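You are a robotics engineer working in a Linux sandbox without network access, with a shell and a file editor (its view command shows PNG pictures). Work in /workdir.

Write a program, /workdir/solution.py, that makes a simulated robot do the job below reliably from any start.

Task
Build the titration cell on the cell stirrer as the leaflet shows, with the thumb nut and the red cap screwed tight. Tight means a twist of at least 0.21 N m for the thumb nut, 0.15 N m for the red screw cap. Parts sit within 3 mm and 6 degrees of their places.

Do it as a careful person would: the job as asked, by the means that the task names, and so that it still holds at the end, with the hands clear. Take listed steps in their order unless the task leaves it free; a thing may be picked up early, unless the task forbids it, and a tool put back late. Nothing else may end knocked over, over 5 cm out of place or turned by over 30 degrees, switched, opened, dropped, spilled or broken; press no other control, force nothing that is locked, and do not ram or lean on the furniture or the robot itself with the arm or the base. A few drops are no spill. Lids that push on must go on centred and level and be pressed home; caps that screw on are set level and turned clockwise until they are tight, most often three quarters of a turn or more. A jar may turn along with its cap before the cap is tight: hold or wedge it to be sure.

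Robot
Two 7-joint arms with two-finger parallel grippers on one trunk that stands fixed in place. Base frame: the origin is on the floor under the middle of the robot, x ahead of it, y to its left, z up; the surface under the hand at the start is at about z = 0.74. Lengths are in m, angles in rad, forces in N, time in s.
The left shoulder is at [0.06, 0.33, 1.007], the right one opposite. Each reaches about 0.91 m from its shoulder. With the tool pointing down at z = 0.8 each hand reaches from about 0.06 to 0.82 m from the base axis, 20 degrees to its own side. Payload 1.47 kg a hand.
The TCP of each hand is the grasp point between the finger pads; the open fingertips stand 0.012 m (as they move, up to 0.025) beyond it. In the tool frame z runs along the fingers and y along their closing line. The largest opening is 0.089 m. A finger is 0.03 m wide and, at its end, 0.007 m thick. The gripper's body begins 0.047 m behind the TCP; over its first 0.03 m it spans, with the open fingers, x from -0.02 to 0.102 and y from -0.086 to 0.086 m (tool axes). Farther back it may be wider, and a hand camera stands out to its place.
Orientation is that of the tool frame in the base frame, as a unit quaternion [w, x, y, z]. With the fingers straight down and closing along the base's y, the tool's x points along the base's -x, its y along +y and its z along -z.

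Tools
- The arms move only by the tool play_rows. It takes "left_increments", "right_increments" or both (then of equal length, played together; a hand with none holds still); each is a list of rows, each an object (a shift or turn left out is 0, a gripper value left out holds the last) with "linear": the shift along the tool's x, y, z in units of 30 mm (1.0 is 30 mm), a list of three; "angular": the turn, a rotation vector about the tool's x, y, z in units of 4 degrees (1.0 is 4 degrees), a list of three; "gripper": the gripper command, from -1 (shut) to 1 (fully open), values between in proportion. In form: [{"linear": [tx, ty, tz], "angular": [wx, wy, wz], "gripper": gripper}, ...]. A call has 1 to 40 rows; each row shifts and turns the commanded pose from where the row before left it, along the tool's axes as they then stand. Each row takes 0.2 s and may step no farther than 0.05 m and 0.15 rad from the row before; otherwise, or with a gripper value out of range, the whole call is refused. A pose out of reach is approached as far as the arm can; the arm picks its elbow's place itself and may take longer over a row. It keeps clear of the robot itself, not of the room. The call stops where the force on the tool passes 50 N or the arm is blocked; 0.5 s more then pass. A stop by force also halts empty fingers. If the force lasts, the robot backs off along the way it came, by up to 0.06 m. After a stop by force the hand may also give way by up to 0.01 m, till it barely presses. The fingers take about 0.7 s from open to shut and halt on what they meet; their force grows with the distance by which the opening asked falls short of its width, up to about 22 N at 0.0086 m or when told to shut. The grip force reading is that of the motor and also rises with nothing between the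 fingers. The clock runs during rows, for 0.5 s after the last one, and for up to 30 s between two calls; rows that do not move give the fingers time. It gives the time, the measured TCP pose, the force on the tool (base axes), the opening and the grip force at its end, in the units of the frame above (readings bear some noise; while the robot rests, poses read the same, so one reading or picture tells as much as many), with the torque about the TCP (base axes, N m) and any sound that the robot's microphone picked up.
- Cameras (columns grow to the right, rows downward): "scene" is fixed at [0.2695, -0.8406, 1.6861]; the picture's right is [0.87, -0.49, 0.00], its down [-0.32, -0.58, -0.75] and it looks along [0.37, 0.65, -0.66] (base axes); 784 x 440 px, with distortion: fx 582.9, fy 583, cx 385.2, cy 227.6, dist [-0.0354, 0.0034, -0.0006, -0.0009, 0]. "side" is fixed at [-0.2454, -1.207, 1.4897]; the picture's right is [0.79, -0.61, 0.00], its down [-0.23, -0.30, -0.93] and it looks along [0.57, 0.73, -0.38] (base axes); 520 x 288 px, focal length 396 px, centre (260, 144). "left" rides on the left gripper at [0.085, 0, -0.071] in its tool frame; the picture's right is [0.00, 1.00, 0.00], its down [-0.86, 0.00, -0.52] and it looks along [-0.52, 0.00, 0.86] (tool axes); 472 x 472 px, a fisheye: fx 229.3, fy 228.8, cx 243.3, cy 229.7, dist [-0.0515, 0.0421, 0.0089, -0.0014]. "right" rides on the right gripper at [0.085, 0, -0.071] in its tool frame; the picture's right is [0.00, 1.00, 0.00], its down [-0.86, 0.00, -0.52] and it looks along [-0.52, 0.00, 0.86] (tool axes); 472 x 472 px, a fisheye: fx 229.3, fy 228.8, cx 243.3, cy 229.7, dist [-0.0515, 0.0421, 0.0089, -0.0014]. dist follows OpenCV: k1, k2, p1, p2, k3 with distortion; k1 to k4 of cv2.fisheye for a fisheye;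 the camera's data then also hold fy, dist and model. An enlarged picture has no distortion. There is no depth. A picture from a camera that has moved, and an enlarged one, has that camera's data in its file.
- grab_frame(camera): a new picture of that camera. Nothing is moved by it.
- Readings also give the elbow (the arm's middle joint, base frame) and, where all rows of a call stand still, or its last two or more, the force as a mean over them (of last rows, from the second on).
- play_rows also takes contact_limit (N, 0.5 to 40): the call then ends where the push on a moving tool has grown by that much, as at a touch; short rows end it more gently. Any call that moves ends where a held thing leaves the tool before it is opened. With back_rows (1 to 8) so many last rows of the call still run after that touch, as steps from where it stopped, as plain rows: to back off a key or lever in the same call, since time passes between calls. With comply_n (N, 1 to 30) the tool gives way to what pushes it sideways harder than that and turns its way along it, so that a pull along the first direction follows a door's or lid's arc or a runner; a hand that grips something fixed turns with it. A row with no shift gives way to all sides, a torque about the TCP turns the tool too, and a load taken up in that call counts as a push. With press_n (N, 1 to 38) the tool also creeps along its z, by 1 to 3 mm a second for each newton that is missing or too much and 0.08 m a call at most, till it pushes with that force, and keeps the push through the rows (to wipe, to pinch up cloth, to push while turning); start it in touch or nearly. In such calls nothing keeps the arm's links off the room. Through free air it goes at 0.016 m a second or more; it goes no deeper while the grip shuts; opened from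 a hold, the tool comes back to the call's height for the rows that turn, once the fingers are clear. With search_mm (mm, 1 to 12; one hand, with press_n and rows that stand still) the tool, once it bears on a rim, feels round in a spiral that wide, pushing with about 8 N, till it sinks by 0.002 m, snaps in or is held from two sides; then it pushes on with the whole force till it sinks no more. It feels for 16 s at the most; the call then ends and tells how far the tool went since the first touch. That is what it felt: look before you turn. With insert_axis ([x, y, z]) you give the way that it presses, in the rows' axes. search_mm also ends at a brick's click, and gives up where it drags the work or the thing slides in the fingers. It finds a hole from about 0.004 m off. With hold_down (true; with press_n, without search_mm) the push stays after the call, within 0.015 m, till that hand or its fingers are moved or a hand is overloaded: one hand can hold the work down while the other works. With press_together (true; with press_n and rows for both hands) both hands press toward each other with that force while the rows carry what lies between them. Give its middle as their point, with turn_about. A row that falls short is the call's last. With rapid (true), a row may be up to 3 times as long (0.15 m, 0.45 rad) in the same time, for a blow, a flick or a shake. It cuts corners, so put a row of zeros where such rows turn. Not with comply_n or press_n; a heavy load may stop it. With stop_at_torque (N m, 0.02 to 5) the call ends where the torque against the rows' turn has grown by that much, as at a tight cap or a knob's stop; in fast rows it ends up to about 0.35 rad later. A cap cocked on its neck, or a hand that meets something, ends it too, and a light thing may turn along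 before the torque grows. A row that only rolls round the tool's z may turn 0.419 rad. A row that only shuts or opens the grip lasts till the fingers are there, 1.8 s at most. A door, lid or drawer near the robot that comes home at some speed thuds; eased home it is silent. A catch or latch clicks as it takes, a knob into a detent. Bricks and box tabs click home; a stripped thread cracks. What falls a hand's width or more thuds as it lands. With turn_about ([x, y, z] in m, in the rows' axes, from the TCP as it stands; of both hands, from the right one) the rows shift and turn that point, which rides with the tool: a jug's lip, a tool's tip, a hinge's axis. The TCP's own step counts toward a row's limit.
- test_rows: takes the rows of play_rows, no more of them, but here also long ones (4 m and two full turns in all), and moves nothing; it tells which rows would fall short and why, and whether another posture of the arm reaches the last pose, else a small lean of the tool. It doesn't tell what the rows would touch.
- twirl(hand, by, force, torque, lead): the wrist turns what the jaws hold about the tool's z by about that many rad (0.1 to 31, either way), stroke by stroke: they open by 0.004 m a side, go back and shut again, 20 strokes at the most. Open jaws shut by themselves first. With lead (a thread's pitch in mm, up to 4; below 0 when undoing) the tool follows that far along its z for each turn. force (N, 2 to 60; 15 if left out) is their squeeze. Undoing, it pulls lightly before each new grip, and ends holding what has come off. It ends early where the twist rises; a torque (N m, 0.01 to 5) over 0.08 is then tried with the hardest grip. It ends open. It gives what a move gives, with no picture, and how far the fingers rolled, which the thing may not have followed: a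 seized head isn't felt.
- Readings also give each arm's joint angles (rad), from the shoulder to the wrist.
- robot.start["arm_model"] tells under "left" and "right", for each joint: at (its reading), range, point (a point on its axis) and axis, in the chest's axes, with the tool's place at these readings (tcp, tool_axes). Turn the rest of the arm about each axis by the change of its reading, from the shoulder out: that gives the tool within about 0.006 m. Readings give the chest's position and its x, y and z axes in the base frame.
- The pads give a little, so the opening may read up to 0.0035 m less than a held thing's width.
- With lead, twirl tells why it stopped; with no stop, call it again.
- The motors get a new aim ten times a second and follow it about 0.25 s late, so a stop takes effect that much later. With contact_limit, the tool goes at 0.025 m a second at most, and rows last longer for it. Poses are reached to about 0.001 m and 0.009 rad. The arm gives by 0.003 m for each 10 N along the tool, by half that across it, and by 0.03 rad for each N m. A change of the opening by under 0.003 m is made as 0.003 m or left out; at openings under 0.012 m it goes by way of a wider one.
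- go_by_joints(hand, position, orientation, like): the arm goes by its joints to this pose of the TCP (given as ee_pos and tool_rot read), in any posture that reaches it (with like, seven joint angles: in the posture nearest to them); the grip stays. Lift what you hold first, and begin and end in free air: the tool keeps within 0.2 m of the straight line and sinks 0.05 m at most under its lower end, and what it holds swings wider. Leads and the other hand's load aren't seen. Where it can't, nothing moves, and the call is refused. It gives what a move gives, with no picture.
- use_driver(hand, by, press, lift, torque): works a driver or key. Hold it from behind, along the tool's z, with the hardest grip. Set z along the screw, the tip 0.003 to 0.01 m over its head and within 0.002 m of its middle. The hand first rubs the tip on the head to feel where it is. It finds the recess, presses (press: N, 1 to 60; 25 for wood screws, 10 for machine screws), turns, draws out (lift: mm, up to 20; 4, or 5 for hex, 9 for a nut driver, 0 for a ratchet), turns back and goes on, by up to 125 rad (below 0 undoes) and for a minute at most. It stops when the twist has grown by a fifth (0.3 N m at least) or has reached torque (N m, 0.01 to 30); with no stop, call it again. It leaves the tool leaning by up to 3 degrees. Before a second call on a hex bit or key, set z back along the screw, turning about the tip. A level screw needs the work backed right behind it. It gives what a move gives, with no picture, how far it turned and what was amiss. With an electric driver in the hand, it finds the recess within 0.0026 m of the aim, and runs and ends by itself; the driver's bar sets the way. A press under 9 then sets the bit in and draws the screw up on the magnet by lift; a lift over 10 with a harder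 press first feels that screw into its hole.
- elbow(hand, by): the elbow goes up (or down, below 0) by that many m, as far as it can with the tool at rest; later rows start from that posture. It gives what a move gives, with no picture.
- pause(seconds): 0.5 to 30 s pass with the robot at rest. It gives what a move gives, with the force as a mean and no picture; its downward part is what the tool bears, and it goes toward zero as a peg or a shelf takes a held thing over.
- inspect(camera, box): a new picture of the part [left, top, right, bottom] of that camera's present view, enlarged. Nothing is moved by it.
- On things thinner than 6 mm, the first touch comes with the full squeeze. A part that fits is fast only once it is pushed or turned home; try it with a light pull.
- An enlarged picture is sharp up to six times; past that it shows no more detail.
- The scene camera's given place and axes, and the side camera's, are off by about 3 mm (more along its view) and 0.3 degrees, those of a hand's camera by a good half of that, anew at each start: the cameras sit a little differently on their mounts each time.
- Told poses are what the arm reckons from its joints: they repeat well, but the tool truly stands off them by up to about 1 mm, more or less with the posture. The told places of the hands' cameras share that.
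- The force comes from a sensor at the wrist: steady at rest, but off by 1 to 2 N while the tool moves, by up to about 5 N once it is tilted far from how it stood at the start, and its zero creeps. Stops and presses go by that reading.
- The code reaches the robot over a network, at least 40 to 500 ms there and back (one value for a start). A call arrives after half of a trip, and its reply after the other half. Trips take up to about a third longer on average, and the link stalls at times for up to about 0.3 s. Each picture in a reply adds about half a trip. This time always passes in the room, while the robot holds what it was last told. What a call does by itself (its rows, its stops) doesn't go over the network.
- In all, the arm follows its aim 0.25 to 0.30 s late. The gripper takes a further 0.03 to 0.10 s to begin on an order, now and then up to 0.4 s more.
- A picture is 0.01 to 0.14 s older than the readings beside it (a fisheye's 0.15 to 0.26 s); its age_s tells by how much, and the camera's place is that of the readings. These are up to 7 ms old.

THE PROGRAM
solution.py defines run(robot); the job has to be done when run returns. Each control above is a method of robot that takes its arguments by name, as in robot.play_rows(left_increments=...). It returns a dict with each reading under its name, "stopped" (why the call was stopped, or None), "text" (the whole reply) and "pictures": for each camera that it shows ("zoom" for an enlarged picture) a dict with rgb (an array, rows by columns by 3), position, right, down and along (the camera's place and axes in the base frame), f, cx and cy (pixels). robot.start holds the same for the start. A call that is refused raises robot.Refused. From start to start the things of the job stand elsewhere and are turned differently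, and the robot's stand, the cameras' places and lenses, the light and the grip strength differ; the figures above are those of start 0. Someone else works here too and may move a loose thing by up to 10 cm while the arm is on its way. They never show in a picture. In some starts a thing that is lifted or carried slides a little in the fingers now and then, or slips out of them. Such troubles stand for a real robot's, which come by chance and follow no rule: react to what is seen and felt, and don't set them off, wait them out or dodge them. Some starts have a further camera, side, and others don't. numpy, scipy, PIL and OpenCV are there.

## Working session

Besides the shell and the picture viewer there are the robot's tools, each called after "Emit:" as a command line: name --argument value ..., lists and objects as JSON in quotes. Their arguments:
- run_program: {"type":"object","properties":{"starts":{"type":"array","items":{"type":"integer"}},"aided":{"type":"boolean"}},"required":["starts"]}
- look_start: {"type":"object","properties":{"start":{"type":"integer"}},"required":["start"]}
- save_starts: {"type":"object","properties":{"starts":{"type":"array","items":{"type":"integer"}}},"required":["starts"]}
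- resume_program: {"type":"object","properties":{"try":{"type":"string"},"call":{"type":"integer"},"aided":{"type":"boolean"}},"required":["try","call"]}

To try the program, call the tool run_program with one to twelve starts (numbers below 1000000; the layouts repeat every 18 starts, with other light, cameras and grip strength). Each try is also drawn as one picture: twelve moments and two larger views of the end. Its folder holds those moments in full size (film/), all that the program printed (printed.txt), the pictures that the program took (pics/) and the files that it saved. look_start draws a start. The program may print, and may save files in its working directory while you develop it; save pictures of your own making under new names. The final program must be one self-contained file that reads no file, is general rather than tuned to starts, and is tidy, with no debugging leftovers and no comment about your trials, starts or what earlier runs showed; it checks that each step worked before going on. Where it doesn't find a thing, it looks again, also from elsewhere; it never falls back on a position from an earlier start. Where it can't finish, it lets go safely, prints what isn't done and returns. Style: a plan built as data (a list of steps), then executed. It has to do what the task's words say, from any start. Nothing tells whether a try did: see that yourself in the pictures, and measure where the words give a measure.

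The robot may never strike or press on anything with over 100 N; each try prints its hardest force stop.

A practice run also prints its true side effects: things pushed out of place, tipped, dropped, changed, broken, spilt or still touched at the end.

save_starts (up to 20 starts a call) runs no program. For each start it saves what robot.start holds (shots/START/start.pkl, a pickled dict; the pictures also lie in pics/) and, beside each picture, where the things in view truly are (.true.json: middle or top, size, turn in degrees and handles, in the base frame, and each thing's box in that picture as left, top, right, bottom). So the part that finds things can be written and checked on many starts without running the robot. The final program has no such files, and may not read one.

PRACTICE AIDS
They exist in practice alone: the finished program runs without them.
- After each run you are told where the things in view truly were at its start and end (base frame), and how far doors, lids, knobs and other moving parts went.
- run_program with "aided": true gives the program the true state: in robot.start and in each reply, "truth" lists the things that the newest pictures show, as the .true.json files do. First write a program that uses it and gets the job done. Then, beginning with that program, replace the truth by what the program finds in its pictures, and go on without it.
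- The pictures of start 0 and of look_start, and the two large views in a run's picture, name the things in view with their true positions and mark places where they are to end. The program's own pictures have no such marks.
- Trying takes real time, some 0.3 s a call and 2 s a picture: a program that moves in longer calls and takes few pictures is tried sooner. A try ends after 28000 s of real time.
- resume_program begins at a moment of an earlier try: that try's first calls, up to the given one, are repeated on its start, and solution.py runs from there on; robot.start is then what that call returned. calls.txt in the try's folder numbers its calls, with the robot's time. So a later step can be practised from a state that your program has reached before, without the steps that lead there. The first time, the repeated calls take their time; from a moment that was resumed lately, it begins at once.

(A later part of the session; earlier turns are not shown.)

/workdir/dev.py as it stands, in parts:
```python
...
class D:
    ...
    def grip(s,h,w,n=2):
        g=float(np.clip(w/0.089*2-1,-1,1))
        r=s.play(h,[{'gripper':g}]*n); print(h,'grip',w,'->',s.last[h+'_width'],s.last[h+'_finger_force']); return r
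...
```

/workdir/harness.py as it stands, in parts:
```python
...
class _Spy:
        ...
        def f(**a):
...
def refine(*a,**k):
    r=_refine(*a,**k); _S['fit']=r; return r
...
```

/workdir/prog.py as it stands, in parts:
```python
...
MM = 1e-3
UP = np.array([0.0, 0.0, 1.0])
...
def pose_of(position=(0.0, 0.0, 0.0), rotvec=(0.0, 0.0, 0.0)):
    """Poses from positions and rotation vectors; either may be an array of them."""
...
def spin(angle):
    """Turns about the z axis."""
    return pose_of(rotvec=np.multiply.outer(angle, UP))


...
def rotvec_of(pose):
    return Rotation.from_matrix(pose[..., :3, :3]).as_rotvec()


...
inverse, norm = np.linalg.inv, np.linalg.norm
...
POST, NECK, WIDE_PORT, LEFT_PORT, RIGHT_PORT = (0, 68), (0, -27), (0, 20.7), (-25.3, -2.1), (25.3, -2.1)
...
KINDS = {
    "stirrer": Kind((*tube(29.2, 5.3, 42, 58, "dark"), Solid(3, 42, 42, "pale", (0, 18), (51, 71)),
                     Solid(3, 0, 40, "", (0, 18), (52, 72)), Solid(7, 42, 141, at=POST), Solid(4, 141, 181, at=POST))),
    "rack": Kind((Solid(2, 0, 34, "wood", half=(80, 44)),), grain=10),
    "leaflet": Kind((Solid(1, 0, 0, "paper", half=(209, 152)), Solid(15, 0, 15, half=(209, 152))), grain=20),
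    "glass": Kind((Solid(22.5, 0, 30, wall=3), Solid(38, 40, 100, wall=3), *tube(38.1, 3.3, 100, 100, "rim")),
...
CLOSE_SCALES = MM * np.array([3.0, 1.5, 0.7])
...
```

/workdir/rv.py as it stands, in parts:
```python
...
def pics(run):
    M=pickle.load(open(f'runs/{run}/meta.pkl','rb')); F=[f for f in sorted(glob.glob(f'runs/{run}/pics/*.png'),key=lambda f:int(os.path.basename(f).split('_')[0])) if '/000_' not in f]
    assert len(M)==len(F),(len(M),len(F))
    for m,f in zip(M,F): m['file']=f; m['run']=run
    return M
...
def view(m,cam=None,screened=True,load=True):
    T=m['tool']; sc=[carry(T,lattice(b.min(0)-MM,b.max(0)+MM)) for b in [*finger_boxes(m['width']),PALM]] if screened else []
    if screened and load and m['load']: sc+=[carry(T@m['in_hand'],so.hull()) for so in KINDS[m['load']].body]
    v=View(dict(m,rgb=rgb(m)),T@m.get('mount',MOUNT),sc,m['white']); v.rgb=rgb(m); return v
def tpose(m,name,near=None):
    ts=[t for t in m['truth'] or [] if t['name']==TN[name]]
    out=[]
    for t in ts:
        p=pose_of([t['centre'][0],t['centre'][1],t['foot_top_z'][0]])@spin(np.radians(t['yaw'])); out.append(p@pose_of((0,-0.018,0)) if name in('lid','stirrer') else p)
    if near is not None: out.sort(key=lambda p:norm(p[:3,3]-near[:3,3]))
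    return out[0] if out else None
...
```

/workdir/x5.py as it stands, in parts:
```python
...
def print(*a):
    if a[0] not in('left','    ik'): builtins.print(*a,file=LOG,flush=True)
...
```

```bash
cd /workdir && cat src/g_steps.py; cat harness.py; cat tp.py; cat ev.py; cat mk.sh; cat lg.sh
```

```text
# ---------------------------------------------------------------- the steps

class Survey:
    """Finds the things of the kit."""

    def __str__(self):
        return "find the kit"

    def __call__(self, job):
        job.find_kit()


@dataclass(frozen=True)
class Calibrate:
    """Finds how a camera sits on its hand, from looks at one thing while the hand turns and shifts over it."""
    side: str

    def __str__(self):
        return f"set the {self.side} camera"

    def __call__(self, job):
        arm = next(arm for arm in job.arms if arm.side == self.side)
        job.make_way_for(arm)
        name, poses = job.room.plan_calibration(arm)
        tools, points = [], []
        for pose in poses:
            if not job.confirm(arm, name, pose):
                raise Trouble(f"the {name} does not stay where it is seen")
            tools.append(arm.pose)
            points.append(carry(job.where[name], KINDS[name].rim).mean(0))
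        normal, shifts = camera_equations(np.array(tools), np.mean(points, 0))
        scatter = (points - np.mean(points, 0))[:, :2].ravel()
        error = np.linalg.solve(normal, shifts.T @ scatter)
        if np.abs(shifts @ error - scatter).max() > 0.8 * MM:
            raise Trouble(f"the looks at the {name} do not agree")
        arm.mount = nudged(arm.mount, error[None])[0]


@dataclass(frozen=True)
class Fit:
    """Takes a part and sets it into or onto its base."""
    part: str
    base: str
    seat: tuple             # where its foot comes to rest, in the base's frame
    depth: float            # how far it goes in

    def __str__(self):
        return f"fit the {self.part}"

    def fetch(self, job, seat):
        """Takes the part and sights its base; gives the arm, and its tool's goal."""
        arm = job.take(self.part, lambda: job.where[self.base] @ seat, self.depth * MM)
        return arm, job.aim_at(arm, self.base, seat, self.depth * MM)

    def __call__(self, job):
        seat = pose_of(MM * np.array(self.seat))
        arm, goal = self.fetch(job, seat)
        # a part that has slid in the fingers is home while the tool is still short of its goal
        if not -3 < job.lower(arm, goal, self.depth * MM) / MM < np.clip(self.depth - 3, 1.5, 6):
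            raise Trouble(f"the {self.part} does not go in")
        job.let_go(arm, self.base, seat)
        for height in (0.0, 0.05):
            job.go(arm, job.room.vantage(arm, lift(height) @ arm.aim, self.part))
            pose = job.measure(arm, self.part)
            if pose is not None and norm((pose - job.where[self.part])[:3, 3]) < 3.5 * MM:
                return
        raise Trouble(f"the {self.part} is not seen in its place")


@dataclass(frozen=True)
class Drop(Fit):
    """Takes a part as deep into its base as the fingers go, and lets go of it there."""
    fall: float = 0

    def __call__(self, job):
        seat = pose_of(MM * np.array(self.seat))
        arm, goal = self.fetch(job, lift(self.fall * MM) @ seat)
        job.go(arm, job.room.above(arm, lift(self.depth * MM) @ goal))
        arm.sink_to(goal[2, 3], 4.0)
        job.let_go(arm, self.base, seat)
        job.go(arm, job.room.vantage(arm, arm.aim, self.part))
        if job.measure(arm, self.part) is None:
            raise Trouble(f"the {self.part} is not seen in the {self.base}")


@dataclass(frozen=True)
class Centre:
    """Draws a part that lies off the middle of its vessel to the middle, with the tip of a rod pressed on it."""
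    part: str
    rod: str
    tolerance: float

    def __str__(self):
        return f"centre the {self.part}"

    def offset(self, job, arm):
        """Where the part lies, from the middle of its vessel, as seen from straight above."""
        vessel = job.room.on[self.part]
        vantage = job.room.vantage(arm, arm.aim, self.part)
        job.sight(arm, vessel, lambda: vantage)
        job.go(arm, job.room.vantage(arm, arm.aim, self.part))
        pose = job.measure(arm, self.part)
        if pose is None:
            raise Trouble(f"the {self.part} is not seen in the {vessel}")
        job.where[self.part] = pose
        return (pose - job.where[vessel])[:3, 3] * (1, 1, 0)

    def __call__(self, job):
        def top():
            return job.where[self.part] @ lift(KINDS[self.part].height)

        offset = self.offset(job, min(job.arms, key=lambda arm: norm(arm.pose[:3, 3] - top()[:3, 3])))
        if norm(offset) < self.tolerance * MM:
            return
        vessel = job.room.on[self.part]
        depth = job.where[vessel][2, 3] + KINDS[vessel].height - top()[2, 3]
        arm = job.take(self.rod, lambda: pose_of(-offset) @ top(), depth)
        for _ in range(6):
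            spot, way = pose_of(-0.4 * offset) @ top(), -offset / norm(offset)
            job.lower(arm, job.aim_at(arm, vessel, inverse(job.where[vessel]) @ spot, depth, way), 0.0)
            arm.press_along(way * (1.1 * norm(offset) + MM), 5.0)
            job.rise(arm)
            offset = self.offset(job, arm)
            if norm(offset) < self.tolerance * MM:
                return job.put_back(arm)
        raise Trouble(f"the {self.part} does not come to the middle")


@dataclass(frozen=True)
class Screw:
    """Turns a part that rests on its thread clockwise, stroke by stroke, until it is tight."""
    part: str
    pitch: float
    travel: float           # about how far it goes down
    torque: float           # what counts as tight

    def __str__(self):
        return f"screw the {self.part} tight"

    def tighten(self, arm, pivot, idle, stroke):
        """Turns on in small steps, for a stroke at most; tells whether the part got tight, with some to spare."""
        for _ in range(int(stroke / 0.05)):
            arm.turn(pivot, 0.05)
            if arm.twist(pivot) - idle > self.torque + 0.08:
                return True
        return False

    def __call__(self, job):
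        name, where, opening = self.part, job.where, KINDS[self.part].grip.width * MM + TO_TAKE
        lowest = where[name][2, 3] - self.travel * MM
        arm, grasp, stroke = job.room.plan_strokes(name, lift(-self.travel * MM) @ where[name])
        job.make_way_for(arm)
        arm.open_to(opening)
        job.sight(arm, name, lambda: job.room.above(arm, lift(0.03) @ where[name] @ grasp))
        job.go(arm, job.room.above(arm, lift(0.015) @ where[name] @ grasp))
        job.close_on(arm, name, grasp)
        pivot, turned = inverse(grasp)[:3, 3] + 8 * MM * grasp[2, :3], 0.0

        def regrip(angle):
            """Takes a new hold at the start of the stroke; gives the twist that the empty hand reads there."""
            start = where[name] @ grasp
            arm.open_to(opening)
            arm.turn(pivot, -angle)
            arm.swing(start, arm.kinematics.solve(start)[0])
            idle = arm.twist(pivot)
            arm.open_to(0.0)
            if arm.read("width") / MM < KINDS[name].grip.width - 4:
                raise Trouble(f"the fingers did not close on the {name}")
            return idle

        while turned < 2 * np.pi * (self.travel / self.pitch + 2):
            before = arm.pose
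            snug = arm.turn(pivot, stroke, comply_n=1.5, stop_at_torque=0.1)
            motion = arm.pose @ inverse(before)
            angle = -rotvec_of(motion)[2]
            turned += angle
            if angle > 0.45:
                axis = np.linalg.solve(np.eye(2) - spin(-angle)[:2, :2], (arm.pose - spin(-angle) @ before)[:2, 3])
                job.room.found(name, pose_of((*(axis - where[name][:2, 3]) * angle / 4, 0)) @ where[name])
            where[name] = lift(-min(angle * self.pitch * MM / (2 * np.pi), where[name][2, 3] - lowest)) @ where[name]
            idle = regrip(angle)
            if snug or angle < stroke - 0.2:
                before = arm.pose
                if self.tighten(arm, pivot, idle, stroke):
                    arm.open_to(opening - TO_TAKE + TO_LEAVE)
                    return job.rise(arm)
                regrip(-rotvec_of(arm.pose @ inverse(before))[2])
        raise Trouble(f"the {name} does not get tight")


PLAN = [
    Survey(),
    Calibrate("left"),
    Calibrate("right"),
    Fit("glass", "stirrer", (0, 0, 42), 16),
    Drop("disc", "glass", (0, 0, 4), 48, fall=49),
    Centre("disc", "gas tube", 1.5),
    Fit("lid", "stirrer", (0, 0, 135), 38),
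    Fit("thumb nut", "lid", (*POST, 43), 3),
    Screw("thumb nut", 1.25, 7.7, 0.21),
    Fit("septum", "lid", (*NECK, 34), 7),
    Fit("red cap", "lid", (*NECK, 38), 11),
    Screw("red cap", 3.0, 7.0, 0.15),
    Fit("right sleeve", "lid", (*RIGHT_PORT, 7), 12),
    Fit("left sleeve", "lid", (*LEFT_PORT, 7), 12),
    Fit("wide sleeve", "lid", (*WIDE_PORT, 7), 12),
    Fit("black electrode", "left sleeve", (0, 0, -43), 64),
    Fit("gas tube", "right sleeve", (0, 0, -43), 64),
    Fit("generator", "wide sleeve", (0, 0, -43), 64),
    Fit("drying tube", "generator", (0, 0, 78), 12),
]
TRIES = 4


def attempt(job, step):
    """Does a step, starting it afresh after each trouble."""
    for remaining in reversed(range(TRIES)):
        try:
            return step(job)
        except Trouble:
            job.recover()
            if not remaining:
                raise


def run(robot):
    job, steps = Job(robot), list(PLAN)
    try:
        while steps:
            attempt(job, steps[0])
            steps.pop(0)
    except Trouble as trouble:
        print(f"Stopped: {trouble}. Not done: {'; '.join(map(str, steps))}.")
    for arm in job.arms:
        job.park(arm)


# ======== development harness (not part of the final program)
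import pickle as _pk, time as _tm, traceback as _tb, sys as _sys
TN={'stirrer':'cell stirrer','rack':'electrode holder','leaflet':'cell leaflet','glass':'glass cell body','disc':'stirring disc','lid':'cell lid','thumb nut':'thumb nut','red cap':'red screw cap','generator':'generator electrode','septum':'rubber septum','wide sleeve':'wide joint sleeve','left sleeve':'narrow joint sleeve','right sleeve':'narrow joint sleeve','black electrode':'black indicator electrode','gas tube':'gas inlet tube','drying tube':'orange drying tube'}
_LOG=open('log.txt','w'); _PICS=[]; _S={'job':None,'n':0,'truth':None}
def _log(*a): print(*a,file=_LOG,flush=True)
def _r(x,n=1): return np.round(np.asarray(x,float),n).tolist()
def _tpose(t,name):
    p=pose_of([t['centre'][0],t['centre'][1],t['foot_top_z'][0]])@spin(np.radians(t['yaw']))
    return p@pose_of((0,-0.018,0)) if name in('lid','stirrer') else p
def _vs(name,pose,truth=None):
    ts=[t for t in (truth or _S['truth'] or []) if t['name']==TN[name]]
    if not ts or pose is None: return ''
    t=min(ts,key=lambda t:norm(_tpose(t,name)[:3,3]-pose[:3,3])); q=_tpose(t,name)
    return f"err {_r((pose-q)[:3,3]*1e3)} tilt {t['tilt']}"+('' if KINDS[name].round else f" yaw {np.degrees(rotvec_of(inverse(q)@pose)[2]):.1f}")
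class _Spy:
    def __init__(s,r): s.r=r; s.start=r.start; s.Refused=r.Refused
    def __getattr__(s,k):
        def f(**a):
            _S['n']+=1
            try: r=getattr(s.r,k)(**a)
            except s.Refused as e: _log('  REFUSED',k,e); raise
            h=a.get('hand') or a.get('camera') or ('left' if 'left_increments' in a else 'right' if 'right_increments' in a else _S.get('h','left')); _S['h']=h
            if k=='grab_frame': _S['truth']=r.get('truth'); _PICS.append(dict(n=_S['n'],why=[],truth=r.get('truth'),load=None))
            elif k=='inspect':
                _S['truth']=r.get('truth'); j=_S['job']; arm=[x for x in j.arms if x.side==h][0]
                arm.readings.update(r); p=r['pictures']['zoom' if k=='inspect' else h]
                _PICS.append(dict({x:v for x,v in p.items() if x!='rgb'},png=cv2.imencode('.png',p['rgb'])[1] if 0 else None,n=_S['n'],side=h,tool=arm.pose,width=float(arm.read('width')),truth=r.get('truth'),where=dict(j.where),load=arm.load and arm.load.name,in_hand=arm.load and arm.load.in_hand,on=dict(j.room.on),mount=arm.mount,white=arm.white,why=[f.name for f in _tb.extract_stack()[-7:-1]],step=_S.get('step')))
            else:
                rows=a.get(h+'_increments') or []
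                o={x[:5]:v for x,v in a.items() if x in('contact_limit','press_n','stop_at_torque','force','torque','by','search_mm')}
                if rows and 'gripper' in rows[0]: o['grip']=round((rows[0]['gripper']+1)*44.5,1)
                extra=' | '.join(l for l in r['text'].split('\n') if l and not l.startswith(('left_','right_','chest','time_s','left joints','right joints','stops so','stopped')))
                _log(f"  {_S['n']} t{r['time_s']:.0f} {h[0]} {k[:4]}{len(rows) or ''} {o or ''} p{_r(np.array(r[h+'_ee_pos'])*1e3)} d{_r((np.array(r[h+'_ee_pos'])-[x for x in _S['job'].arms if x.side==h][0].aim[:3,3])*1e3) if k!='go_by_joints' else ''} F{_r(r[h+'_wrist_force'])} T{_r(r[h+'_wrist_torque'],2)} w{r[h+'_width']*1e3:.1f}/{r[h+'_finger_force']:.0f} j3 {r[h+'_joint angles'][2]:.2f}",('STOP '+r['stopped'][:110]) if r['stopped'] else '',extra[:200])
            return r
        return f
def _wrap(cls,name,after):
    f=getattr(cls,name)
    def g(*a,**k):
        t=_tm.process_time()
        try: r=f(*a,**k)
        except Trouble as e: _log('!',name,'Trouble:',e); raise
        after(r,_tm.process_time()-t,*a); return r
    setattr(cls,name,g)
def _desc(g): return f"lean {np.degrees(np.arcsin(np.clip(g[2,0],-1,1))):.0f} head {np.degrees(np.arctan2(g[1,0],g[0,0])):.0f} p{_r(g[:3,3]*1e3)}"
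_refine=refine
def refine(*a,**k):
    r=_refine(*a,**k); _S['fit']=r; return r
_likeness=likeness
def likeness(*a,**k):
    r=_likeness(*a,**k); _S['like']=r[0]; return r
_cheapest=cheapest
def cheapest(options,c):
    options=list(options); _S['cost']=min([o[0] for o in options],default=np.inf); return _cheapest(options,c)
_wrap(Job,'measure',lambda r,t,j,arm,name,*a:_log(f"> {_S['n']} measure {name} score {_S['fit'][1]:.2f}/{_S['like']:.2f} moved {_r((_S['fit'][0]-j.where[name])[:2,3]*1e3)} head {np.degrees(np.arctan2(arm.pose[1,0],arm.pose[0,0])):.0f}",_vs(name,_S['fit'][0]),'| hold '+_vs(arm.load.name,arm.pose@arm.load.in_hand) if arm.load else ''))
_wrap(Room,'plan_calibration',lambda r,t,ro,arm:_log(f"> calibration {r[0]} {len(r[1])} cost {_S['cost']:.1f} cpu {t:.1f}"))
_wrap(Calibrate,'__call__',lambda r,t,s,j:_log(f"> camera {s.side}",*[(_r((a.mount-MOUNT)[:3,3]*1e3),_r(np.degrees(rotvec_of(a.mount@inverse(MOUNT))),2)) for a in j.arms if a.side==s.side]))
def _cen(name,pose):
    "error of the box centre against the truth, and tilt"
    ts=[t for t in (_S['truth'] or []) if t['name']==TN[name]]
    c=carry(pose,np.array([[0,0.018*(name=='lid'),KINDS[name].height/2]]))[0]
    s=f"tilt {np.degrees(np.arccos(min(1,pose[2,2]))):.0f}"
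    if not ts: return s
    t=min(ts,key=lambda t:norm(t['centre']-c))
    return f"{_r((c-t['centre'])*1e3)} {s}/{t['tilt']}"+('' if KINDS[name].round else f" yaw {(np.degrees(np.arctan2(pose[1,0],pose[0,0]))-t['yaw']+180)%360-180:.1f}")
def _ch(f):
    def g(j,arm):
        old=arm.load.in_hand; f(j,arm); n=arm.load.name
        _log(f"> {_S['n']} hold {n} was {_cen(n,arm.pose@old)} fit {_S['fit'][1]:.2f} {_cen(n,_S['fit'][0])} head {np.degrees(np.arctan2(arm.pose[1,0],arm.pose[0,0])):.0f} w {arm.read('width')*1e3:.1f}")
    return g
Job.check_hold=_ch(Job.check_hold)
_wrap(Job,'lower',lambda r,t,j,arm,*a:_log(f"> {_S['n']} lower short {r*1e3:.1f}"))
_wrap(Job,'search_again',lambda r,t,j,v,name,*a:_log(f"> {_S['n']} search {name} {r[1]:.2f} moved {_r((r[0]-j.where[name])[:2,3]*1e3,0)} cpu {t:.1f}",_vs(name,r[0])))
_wrap(Job,'recover',lambda r,t,j:_log(f"> {_S['n']} RECOVERED"))
_wrap(Centre,'offset',lambda r,t,*a:_log(f"> {_S['n']} offset {_r(r[:2]*1e3)}"))
_wrap(Arm,'twist',lambda r,t,*a:_log(f"  twist {r:.3f}"))
_wrap(Room,'plan_transfer',lambda r,t,ro,name,*a:_log(f"> plan {name} {r[0].side} cost {_S['cost']:.1f} {_desc(r[1])} cpu {t:.1f}"))
_wrap(Room,'plan_seating',lambda r,t,ro,arm,seat,*a:_log(f"> seating {_desc(seat@r@inverse(arm.load.in_hand))} cost {_S['cost']:.1f}"))
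_wrap(Room,'plan_strokes',lambda r,t,ro,name,*a:_log(f"> strokes {name} {r[0].side} cost {_S['cost']:.1f} {_desc(r[1])} stroke {r[2]:.2f} cpu {t:.1f}"))
_wrap(Room,'route',lambda r,t,*a:t>1.5 and _log(f"> route {len(r)} cpu {t:.1f}"))
_wrap(Job,'seek',lambda r,t,j,arm,name,*a:_log(f"> SEEK {name} {_r(j.where[name][:3,3]*1e3)}",_vs(name,j.where[name])))
for _c in (Survey,Calibrate,Fit,Drop,Centre,Screw):
    def _mk(f):
        def g(s,*a,**k):
            _S['step']=str(s); _log('==',s,'call',_S['n'])
            try: return f(s,*a,**k)
            except Trouble as e: _log('!! TROUBLE',_S['n'],e); print('T',_S['n'],str(e)[:60]); raise
        return g
    _c.__call__=_mk(_c.__call__)
_rec=Job.recover
def _recover(j):
    for arm in j.arms:
        if arm.load and not arm.holds:
            arm.call('grab_frame',camera='scene'); _log('!! LOST',arm.load.name,_r(arm.pose[:3,3]*1e3),[t for t in _S['truth'] or [] if t['name']==TN[arm.load.name]])
    _rec(j)
Job.recover=_recover
_init=Job.__init__
def _i(s,r): _init(s,r); _S['job']=s
Job.__init__=_i
_run=run
def run(robot):
    try: _run(_Spy(robot))
    except Exception as e: _log(_tb.format_exc()); print('EXC',_S.get('step'),repr(e)[:150])
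    finally: _pk.dump(_PICS,open('meta.pkl','wb'))
import sys,time,pickle
exec(open('prog.py').read())
from lay import layout
TN={'stirrer':'cell stirrer','rack':'electrode holder','glass':'glass cell body','disc':'stirring disc','lid':'cell lid','thumb nut':'thumb nut','red cap':'red screw cap','generator':'generator electrode'}
LEAF={0:(.897,-.09),1:(.878,-.202),2:(.839,-.02),3:(.913,-.109),5:(.864,-.127),6:(.859,-.132),7:(.888,-.088),8:(.829,-.019),9:(.82,-.142),10:(.806,-.147),12:(.83,-.08),13:(.789,-.061)}
class Fake:
    class Refused(Exception): pass
    def __init__(s,n): s.start=pickle.load(open(f'shots/{n}/start.pkl','rb'))
def world(job,s):
    for t in layout(s):
        for n,tn in TN.items():
            if t['name']==tn:
                p=pose_of([*t['centre'][:2],TABLE])
                if not KINDS[n].round: p=p@spin(np.radians(t['yaw']))
                job.where[n]=p@pose_of((0,-0.018,0)) if n in('lid','stirrer') else p
        if t['name']=='rubber septum': rk=pose_of([*t['centre'][:2],TABLE])@spin(np.radians(t['yaw']))@pose_of((-.06,.026,0))
    job.where['rack']=rk
    for n,sl in RACKED.items(): job.where[n]=pose_of(carry(rk,MM*np.array([sl]))[0])
    far=max(carry(p,KINDS[n].points)[:,0].max() for n,p in job.where.items() if p[1,3]<0.1)
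    job.where['leaflet']=pose_of((*LEAF.get(s,(max(far+0.095,0.79),-0.1)),TABLE))@spin(-np.pi/2)@LEAFLET_STANCE
def setp(arm,pose,q=None):
    if q is None: q=arm.kinematics.solve(pose[None])[0][0]
    r=arm.readings; h=arm.side; r[h+'_ee_pos']=pose[:3,3]; r[h+'_tool_rot']=np.roll(Rotation.from_matrix(pose[:3,:3]).as_quat(),1); r[h+'_joint angles']=q; r[h+'_elbow']=arm.kinematics.forward(q[None])[1][0,3]
N=[0]
def sw(a,p,q): N[0]+=1; setp(a,p,q)
Arm.swing=sw
Arm.rest=lambda a:None
Arm.open_to=lambda a,w:a.readings.__setitem__(a.side+'_width',min(w,0.089))
_ch=cheapest; C=[0]
def cheapest(o,c): o=list(o); C[0]=min(x[0] for x in o); return _ch(o,c)
def fol(a,poses,**k): setp(a,poses[-1]); a.aim=poses[-1]; return False
Arm.follow=fol; Arm.ease=lambda a,i:None; Arm.look=lambda *a:type('V',(),{'white':0}); Arm.press_along=lambda *a:None
Arm.swing=lambda a,p,q:(sw(a,p,q),setattr(a,'aim',p))
Job.measure=lambda j,a,n:j.where[n]; Job.review=lambda j,a,s:bool(j.overlook(a,s)); Job.check_hold=lambda *a:None
def co(j,a,n,g): fol(a,[j.where[n]@g]); a.open_to(KINDS[n].grip.width*MM); return inverse(g)
def lo(j,a,g,d): j.go(a,j.room.above(a,lift(d)@g)); fol(a,[g]); return 0
Job.close_on=co; Job.lower=lo
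_pt=Room.plan_transfer
def pt(r,n,*a): x=_pt(r,n,*a); out.append(f"{n[:2]} {x[0].side[0]}{d(x[1])}"+(f"h{np.degrees(np.arctan2(x[1][1,0],x[1][0,0])):.0f}" if n=='lid' else '')+f":{C[0]:.0f}"); return x
Room.plan_transfer=pt
def d(g): return f"{np.degrees(np.arcsin(g[2,0])):.0f}"
if __name__=='__main__':
  for s in map(int,sys.argv[1].split(',')) if len(sys.argv)>1 else range(18):
    job=Job(Fake(s)); out=[]; t0=time.time(); N[0]=0; room=job.room
    try:
        for arm in job.arms:
            for spot in SURVEY_SPOTS[arm.side]: job.overlook(arm,spot)
            job.park(arm)
        world(job,s); room.on.update(dict.fromkeys(RACKED,'rack'))
        for st in PLAN:
            if isinstance(st,(Fit,Calibrate)): st(job)
            elif isinstance(st,Centre):
                O=[MM*np.array([5*np.cos(a),5*np.sin(a),0]) for a in (s,s+2,s+4)]+[np.zeros(3)]
                Centre.offset=lambda c,j,a:O.pop(0); st(job)
            elif isinstance(st,Screw):
                n=st.part; arm,g,stroke=room.plan_strokes(n,lift(-st.travel*MM)@job.where[n]); out.append(f"S {arm.side[0]}{d(g)}/{stroke:.1f}")
                job.make_way_for(arm); job.go(arm,room.above(arm,lift(.015)@job.where[n]@g)); job.where[n]=lift(-st.travel*MM)@job.where[n]
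        for arm in job.arms: job.park(arm)
    except Trouble as e: out.append('TROUBLE '+str(e))
    print(s,'|'.join(out),flush=True)
"events of runs: python ev.py 028"
import sys,glob,re,ast
for d in sorted(glob.glob(f'runs/{sys.argv[1]}*')):
    L=open(d+'/log.txt').read().split('\n'); print('#',d[5:],end=' ')
    calls=[(l,int(l.split()[-1])) for l in L if l.startswith('==')]
    print('nut/cap calls',[b[1]-a[1] for a,b in zip(calls,calls[1:]) if 'screw' in a[0]],'cam',[ast.literal_eval(l.split(None,3)[3])[0] for l in L if l.startswith('> camera')],'off',[l.split('offset ')[1] for l in L if ' offset ' in l and l[0]=='>'])
    for l in L:
        m=re.match(r'> \d+ hold .* was (\[.*?\]) tilt (\d+)/(\d+)( yaw (\S+))?',l)
        if m and (max(map(abs,ast.literal_eval(m[1])))>1.3 or abs(int(m[2])-int(m[3]))>2 or (m[5] and abs(float(m[5]))>1.5)): print('  ',l[2:130])
        m=re.match(r'> (\d+) measure .*hold err (\[.*?\]) tilt (\d+)',l)
        if m and (max(map(abs,ast.literal_eval(m[2])))>1.8 or int(m[3])>3): print('  ',m[1],step,'hold',m[2],'tilt',m[3])
        if l.startswith('=='): step=l[3:22]
        m=re.match(r'> \d+ lower short (\S+)',l)
        if m and abs(float(m[1]))>1.2 or l.startswith(('!!','> SEEK','Traceback')) or 'REFUSED' in l or 'searc\': 4' in l and not (l:=l[:7]+' feel '+step)[0]=='x' or ' search ' in l and float(re.search(r' (\-?\d\.\d\d) moved',l)[1])>0.55: print('  ',l[:(300 if 'LOST' in l else 110)].strip())
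#!/bin/bash
cd /workdir; cat src/[a-z]_*.py > prog.py; if [ "$1" = final ]; then cp prog.py solution.py; else cat prog.py harness.py > solution.py; fi; python -c "import ast;ast.parse(open('solution.py').read())"; wc -l prog.py
#!/bin/bash
# lg.sh run [from to]: summary lines, or all lines of a call range
if [ -z "$2" ]; then grep -v '^  ' runs/$1/log.txt | cut -c1-150; else awk -v a=$2 -v b=$3 '{n=($1==">")?$2:$1; if (n+0==n && n!="") cur=n} cur>=a && cur<=b' runs/$1/log.txt | sed -e 's/STOP stopped in row/STOP r/; s/ ([a-z]* hand): the force on the tool changed.*/ touch/; s/; the commanded.*//; s/ j3 [-0-9.]*//' | cut -c1-${4:-200}; fi
```

```bash
cd /workdir && cat t7.py; cat rv.py; cat ed.py; cat tw.py; cat lay.py; ls runs | tail -30; du -sh runs
```

```text
from cal2 import *
D,TH=pickle.load(open('v/cal.pkl','rb'))
a=np.radians(31.08); CA=np.array([[0,1,0],[-np.cos(a),0,-np.sin(a)],[-np.sin(a),0,np.cos(a)]])
print(np.mean([np.array([m[k] for k in('right','down','along')])@m['tool'][:3,:3] for m in D],0).round(4))
for key in sorted({(m['st'],m['side']) for m in D}):
    G=[m for m in D if (m['st'],m['side'])==key]
    off=np.array([m['position']-carry(m['tool'],CAMERA[None])[0] for m in G])
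    print(key,'offset',(off.mean(0)*1e3).round(2),'sd',(off.std(0)*1e3).round(2))
    for mode in('told','pos','tool'):
        H=[]
        for m in G:
            m=dict(m)
            if mode!='told': m['position']=carry(m['tool'],CAMERA[None])[0]
            if mode=='tool': m['right'],m['down'],m['along']=CA@m['tool'][:3,:3].T
            p,m['sc']=meas(m,np.zeros(6)); k=KINDS[m['name']]
            m['p']=p[:3,3]+UP*np.mean([(e.top+e.bottom)/2 for e in k.edges])*MM; m['pose']=p; H.append(m)
        th,rms,sd=solve(H)
        E=np.array([(m['p'][:2]+jac(m,m['p'])@th-tpose(m,m['name'],m['pose'])[:2,3])*1e3 for m in H if tpose(m,m['name']) is not None and m['sc']>0.3])
        print('   ',mode,(th[:3]*1e3).round(1),np.degrees(th[3:]).round(2),'rms',round(rms,2),'vs truth',E.mean(0).round(1),E.std(0).round(2))
"helpers to replay the pictures of a run"
import sys,time,pickle,glob,json,os
os.environ['OMP_NUM_THREADS']='1'
exec(open('prog.py').read())
from ortho import hcat,vcat,sv
TN={'stirrer':'cell stirrer','rack':'electrode holder','leaflet':'cell leaflet','glass':'glass cell body','disc':'stirring disc','lid':'cell lid','thumb nut':'thumb nut','red cap':'red screw cap','generator':'generator electrode','septum':'rubber septum','wide sleeve':'wide joint sleeve','left sleeve':'narrow joint sleeve','right sleeve':'narrow joint sleeve','black electrode':'black indicator electrode','gas tube':'gas inlet tube','drying tube':'orange drying tube'}
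def pics(run):
    M=pickle.load(open(f'runs/{run}/meta.pkl','rb')); F=[f for f in sorted(glob.glob(f'runs/{run}/pics/*.png'),key=lambda f:int(os.path.basename(f).split('_')[0])) if '/000_' not in f]
    assert len(M)==len(F),(len(M),len(F))
    for m,f in zip(M,F): m['file']=f; m['run']=run
    return M
def rgb(m): return np.ascontiguousarray(cv2.imread(m['file'])[...,::-1])
def view(m,cam=None,screened=True,load=True):
    T=m['tool']; sc=[carry(T,lattice(b.min(0)-MM,b.max(0)+MM)) for b in [*finger_boxes(m['width']),PALM]] if screened else []
    if screened and load and m['load']: sc+=[carry(T@m['in_hand'],so.hull()) for so in KINDS[m['load']].body]
    v=View(dict(m,rgb=rgb(m)),T@m.get('mount',MOUNT),sc,m['white']); v.rgb=rgb(m); return v
def tpose(m,name,near=None):
    ts=[t for t in m['truth'] or [] if t['name']==TN[name]]
    out=[]
    for t in ts:
        p=pose_of([t['centre'][0],t['centre'][1],t['foot_top_z'][0]])@spin(np.radians(t['yaw'])); out.append(p@pose_of((0,-0.018,0)) if name in('lid','stirrer') else p)
    if near is not None: out.sort(key=lambda p:norm(p[:3,3]-near[:3,3]))
    return out[0] if out else None
def draw(im,v,edges,pose,col=(255,0,255),n=64):
    for so in edges:
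        for z in {so.top,so.bottom}:
            P=np.c_[so.outline(n)[0],np.full(n,z*MM)]; u=carry(v.lens,carry(pose,P)); u=u[u[:,2]>0]; u=u[:,:2]/u[:,2:]
            for a in u:
                if abs(a).max()<2000: cv2.circle(im,tuple(a.round().astype(int)),1,col,-1)
    return im
def bright(im,g=0.7): return (255*(im/255.)**g).astype(np.uint8)
def grid(ims,c,size=None):
    if size: ims=[cv2.resize(i,(size,size),interpolation=cv2.INTER_AREA) for i in ims]
    sv(vcat([hcat(ims[i:i+c]) for i in range(0,len(ims),c)]))
def lab(im,t): cv2.putText(im,str(t),(4,20),0,0.7,(255,255,0),2); return im
def sub(f,*pairs):
    s=open(f).read()
    for a,b in pairs:
        assert s.count(a)==1,(f,a,s.count(a))
        s=s.replace(a,b)
    open(f,'w').write(s)
def cut(f,a,b,new=''):
    s=open(f).read(); i=s.index(a); j=s.index(b,i) if b else len(s); open(f,'w').write(s[:i]+new+s[j:])
import sys,glob,re
for d in sorted(glob.glob(f'runs/{sys.argv[1]}*')):
    s='';on=0
    for l in open(d+'/log.txt'):
        if l.startswith('=='):
            if s: print(d[5:],s[-int(sys.argv[2]):])
            s='';on='screw' in l
        if on:
            if 'stop_' in l: s+=' S!' if 'STOP' in l else ' s'
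            m=re.match(r'  twist (\S+)',l)
            if m: s+=f' {float(m[1])*100:.0f}'
import json, numpy as np, os
def things(s):
    th={}
    for c in ['scene','left','right','side']:
        try: t=json.load(open(f'/workdir/shots/{s}/pics/000_{c}.true.json'))['things']
        except Exception: continue
        for x in t: th[(x['name'],tuple(x['centre']))]=x
    return list(th.values())
def layout(s):
    th={}
    for k in (s%18,s%18+18):
        for x in things(k): th[(x['name'],tuple(x['centre']))]=x
    return list(th.values())
if __name__=='__main__':
    for x in layout(4): print(x['name'],x['centre'],x['size'],x['yaw'],x['foot_top_z'])
    SH={'L':np.array([.06,.33]),'R':np.array([.06,-.33])}
    for s in range(18):
        out=[]
        for x in layout(s):
            n=x['name']
            if n.split()[0] in('teal','brass') or x['centre'][1]<-0.44: continue
            c=np.array(x['centre'][:2]); out.append(f"{n[:9]} {np.linalg.norm(c-SH['R']):.2f}/{np.linalg.norm(c-SH['L']):.2f}")
        print(s,'; '.join(sorted(out)))
022_start2
023_start2
024_start2
024_start4
025_start13
025_start2
025_start4
025_start7
026_start2
026_start4
027_start2
028_start1
028_start3
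028_start4
028_start5
028_start6
028_start7
029_start4
030_start18
030_start20
030_start23
030_start26
030_start27
030_start28
030_start29
030_start30
030_start31
030_start32
030_start33
030_start35
1.3G	runs
```

```bash
cd /workdir && cat > t8.py <<'E'
from rv import *
kind=KINDS['lid']; grip=kind.grip
for d in sorted(glob.glob('runs/030*')+glob.glob('runs/028*')):
    try: M=pics(d[5:])
    except Exception as e: print(d,e); continue
    for m in M:
        if 'check_hold' in m['why'] and m['load']=='lid':
            tool=m['tool']; v=view(m,load=False); closing=tool[:3,1]; out=[]
            h0=tool@m['in_hand']; tp=tpose(m,'lid')
            for dy in (0,1.5,-1.5,3):
                N=pose_of(np.r_[NECK,0]*MM); held=h0@N@spin(np.radians(dy))@inverse(N)
                lever=held[:3,:3]@np.r_[grip.at,(grip.floor+grip.top)/2]*MM
                turns=np.array([UP,closing])/kind.extent
                ways=np.r_[[[*UP,0,0,0]],np.c_[np.cross(lever,turns),turns]]
                F=[refine([v],kind.edges,held,ways[:c],CLOSE_SCALES) for c in (0,1,2,3)]
                yaw=lambda p:np.degrees(rotvec_of(p@inverse(tp))[2]) if tp is not None else 0
                out.append(f"y{yaw(held):4.1f} "+'/'.join(f"{f[1]*100:2.0f}" for f in F)+f" >{yaw(F[2][0]):4.1f} {yaw(F[3][0]):4.1f}")
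            print(d[5:8],d[14:].ljust(2),f"h{np.degrees(np.arctan2(tool[1,0],tool[0,0])):4.0f}",' | '.join(out))
E
python t8.py
```

```text
028 1  h  83 y-2.9 15/27/44/44 >-0.4 -0.3 | y-1.4 27/38/44/44 >-0.3 -0.4 | y-4.4 10/20/43/43 >-0.4 -0.4 | y 0.1 41/43/44/44 >-0.3 -0.3
028 1  h -35 y 0.8 40/41/41/41 > 0.9  0.9 | y 2.3 36/37/41/41 > 0.9  0.9 | y-0.7 25/31/41/41 > 0.9  0.9 | y 3.8 27/30/41/40 > 0.9  0.9
028 3  h  68 y-0.3 54/54/54/54 >-0.2 -0.2 | y 1.2 35/38/54/54 >-0.2 -0.2 | y-1.8 37/39/54/54 >-0.2 -0.2 | y 2.7 17/26/54/54 >-0.2 -0.2
028 3  h -30 y-0.4 56/57/58/58 >-0.6 -0.5 | y 1.1 34/38/58/58 >-0.5 -0.5 | y-1.9 45/45/58/58 >-0.6 -0.5 | y 2.6 20/28/58/58 >-0.6 -0.5
028 4  h  91 y 0.1 28/28/30/31 >-0.4 -0.4 | y 1.6 17/21/30/31 >-0.4 -0.4 | y-1.4 15/25/30/31 >-0.4 -0.4 | y 3.1 14/17/29/31 >-0.4 -0.4
028 4  h -55 y-0.3 30/31/32/37 >-0.6 -0.2 | y 1.2 27/27/32/36 >-0.6 -0.3 | y-1.8 22/27/32/37 >-0.6 -0.3 | y 2.7 25/26/31/36 >-0.6 -0.3
028 5  h -96 y-0.9 61/61/62/63 >-0.6 -0.6 | y 0.6 39/46/62/63 >-0.6 -0.6 | y-2.4 41/42/62/63 >-0.6 -0.6 | y 2.1 18/29/62/63 >-0.6 -0.7
028 5  h -35 y-1.0 58/59/59/59 >-1.1 -1.2 | y 0.5 35/38/59/59 >-1.1 -1.1 | y-2.5 45/45/59/59 >-1.1 -1.2 | y 2.0 18/26/59/59 >-1.2 -1.2
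028 6  h 105 y 0.1 48/48/49/49 >-0.1 -0.1 | y 1.6 29/30/49/49 >-0.1 -0.1 | y-1.4 36/38/49/49 >-0.2 -0.1 | y 3.1 15/20/49/49 >-0.1 -0.1
028 6  h -40 y-0.5 54/57/58/58 >-0.6 -0.6 | y 1.0 36/40/58/58 >-0.7 -0.7 | y-2.0 45/45/58/58 >-0.6 -0.6 | y 2.5 21/29/58/58 >-0.6 -0.6
028 7  h -15 y 0.0 43/43/44/46 >-0.2 -0.4 | y 1.5 21/25/44/46 >-0.3 -0.4 | y-1.5 35/35/44/46 >-0.3 -0.4 | y 3.0  9/18/44/46 >-0.3 -0.4
028 7  h -31 y-0.8 44/46/46/47 >-1.0 -1.1 | y 0.7 24/32/46/47 >-1.0 -1.1 | y-2.3 39/39/46/47 >-1.0 -1.1 | y 2.2 14/23/46/47 >-1.0 -1.1
030 18 h   0 y 0.5 21/24/25/29 > 0.2  1.1 | y 2.0 21/23/25/29 > 0.2  1.2 | y-1.0 13/22/25/29 > 0.2  1.1 | y 3.5 23/23/24/28 > 0.2  1.1
030 20 h-106 y 0.2 32/32/33/36 > 0.2 -0.0 | y 1.7 22/29/33/36 > 0.4 -0.0 | y-1.3 31/31/33/36 > 0.2 -0.6 | y 3.2 11/26/33/36 > 0.5  0.1
030 23 h -64 y-0.6 41/48/48/48 >-0.5 -0.5 | y 0.9 25/34/48/48 >-0.5 -0.5 | y-2.1 40/41/48/48 >-0.5 -0.5 | y 2.4 15/23/47/47 >-0.4 -0.4
030 26 h -23 y 0.3 28/32/33/33 > 0.6  0.6 | y 1.8 15/26/33/33 > 0.7  0.6 | y-1.2 26/29/33/33 > 0.6  0.6 | y 3.3 10/24/33/33 > 0.8  0.7
030 27 h  91 y 0.6 20/22/22/22 > 0.5  0.5 | y 2.1 14/16/22/22 > 0.5  0.5 | y-0.9 18/19/22/22 > 0.5  0.5 | y 3.6  8/10/22/22 > 0.5  0.6
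030 28 h  46 y-0.2 27/27/27/31 > 0.0 -0.2 | y 1.3 19/24/27/31 > 0.1 -0.1 | y-1.7 23/23/27/30 > 0.1 -0.2 | y 2.8  7/21/27/31 > 0.1 -0.1
030 29 h   7 y-0.1 25/26/27/31 > 0.1  0.3 | y 1.4 24/24/26/31 > 0.2  0.3 | y-1.6 14/23/26/31 > 0.1  0.3 | y 2.9 21/22/26/31 > 0.1  0.3
030 30 h  16 y 7.4  3/ 6/22/27 >-0.3 -0.8 | y 8.9  3/ 5/22/27 >-0.4 -0.6 | y 5.9  5/ 6/22/27 >-0.4 -0.6 | y10.4  3/ 4/22/27 >-0.4 -0.9
030 32 h -74 y 0.2 21/32/31/35 > 1.1  1.6 | y 1.7 26/31/31/35 > 1.0  1.5 | y-1.3 13/29/32/35 >-0.2  0.4 | y 3.2 27/29/31/35 > 1.1  0.4
030 32 h -74 y 0.5 33/33/34/37 > 1.3  1.2 | y 2.0 29/33/34/37 > 1.3  1.3 | y-1.0 25/30/34/37 > 1.2  1.2 | y 3.5 21/31/34/37 > 1.3  1.2
030 32 h -73 y-0.4 24/31/31/35 > 0.1  0.3 | y 1.1 28/29/31/35 > 0.1  0.3 | y-1.9 15/25/31/35 > 0.1  0.3 | y 2.6 29/29/31/35 > 0.1  0.3
030 33 h  91 y-0.1 29/29/34/41 >-1.0 -0.6 | y 1.4 21/21/34/41 >-1.0 -0.6 | y-1.6 25/31/34/41 >-1.0 -0.6 | y 2.9 20/20/33/40 >-1.0 -0.6
030 35 h  89 y-0.3 32/39/39/40 >-0.3 -0.1 | y 1.2 33/33/39/40 >-0.2 -0.1 | y-1.8 19/28/39/40 >-0.3 -0.2 | y 2.7 30/30/39/39 >-0.2 -0.1
```

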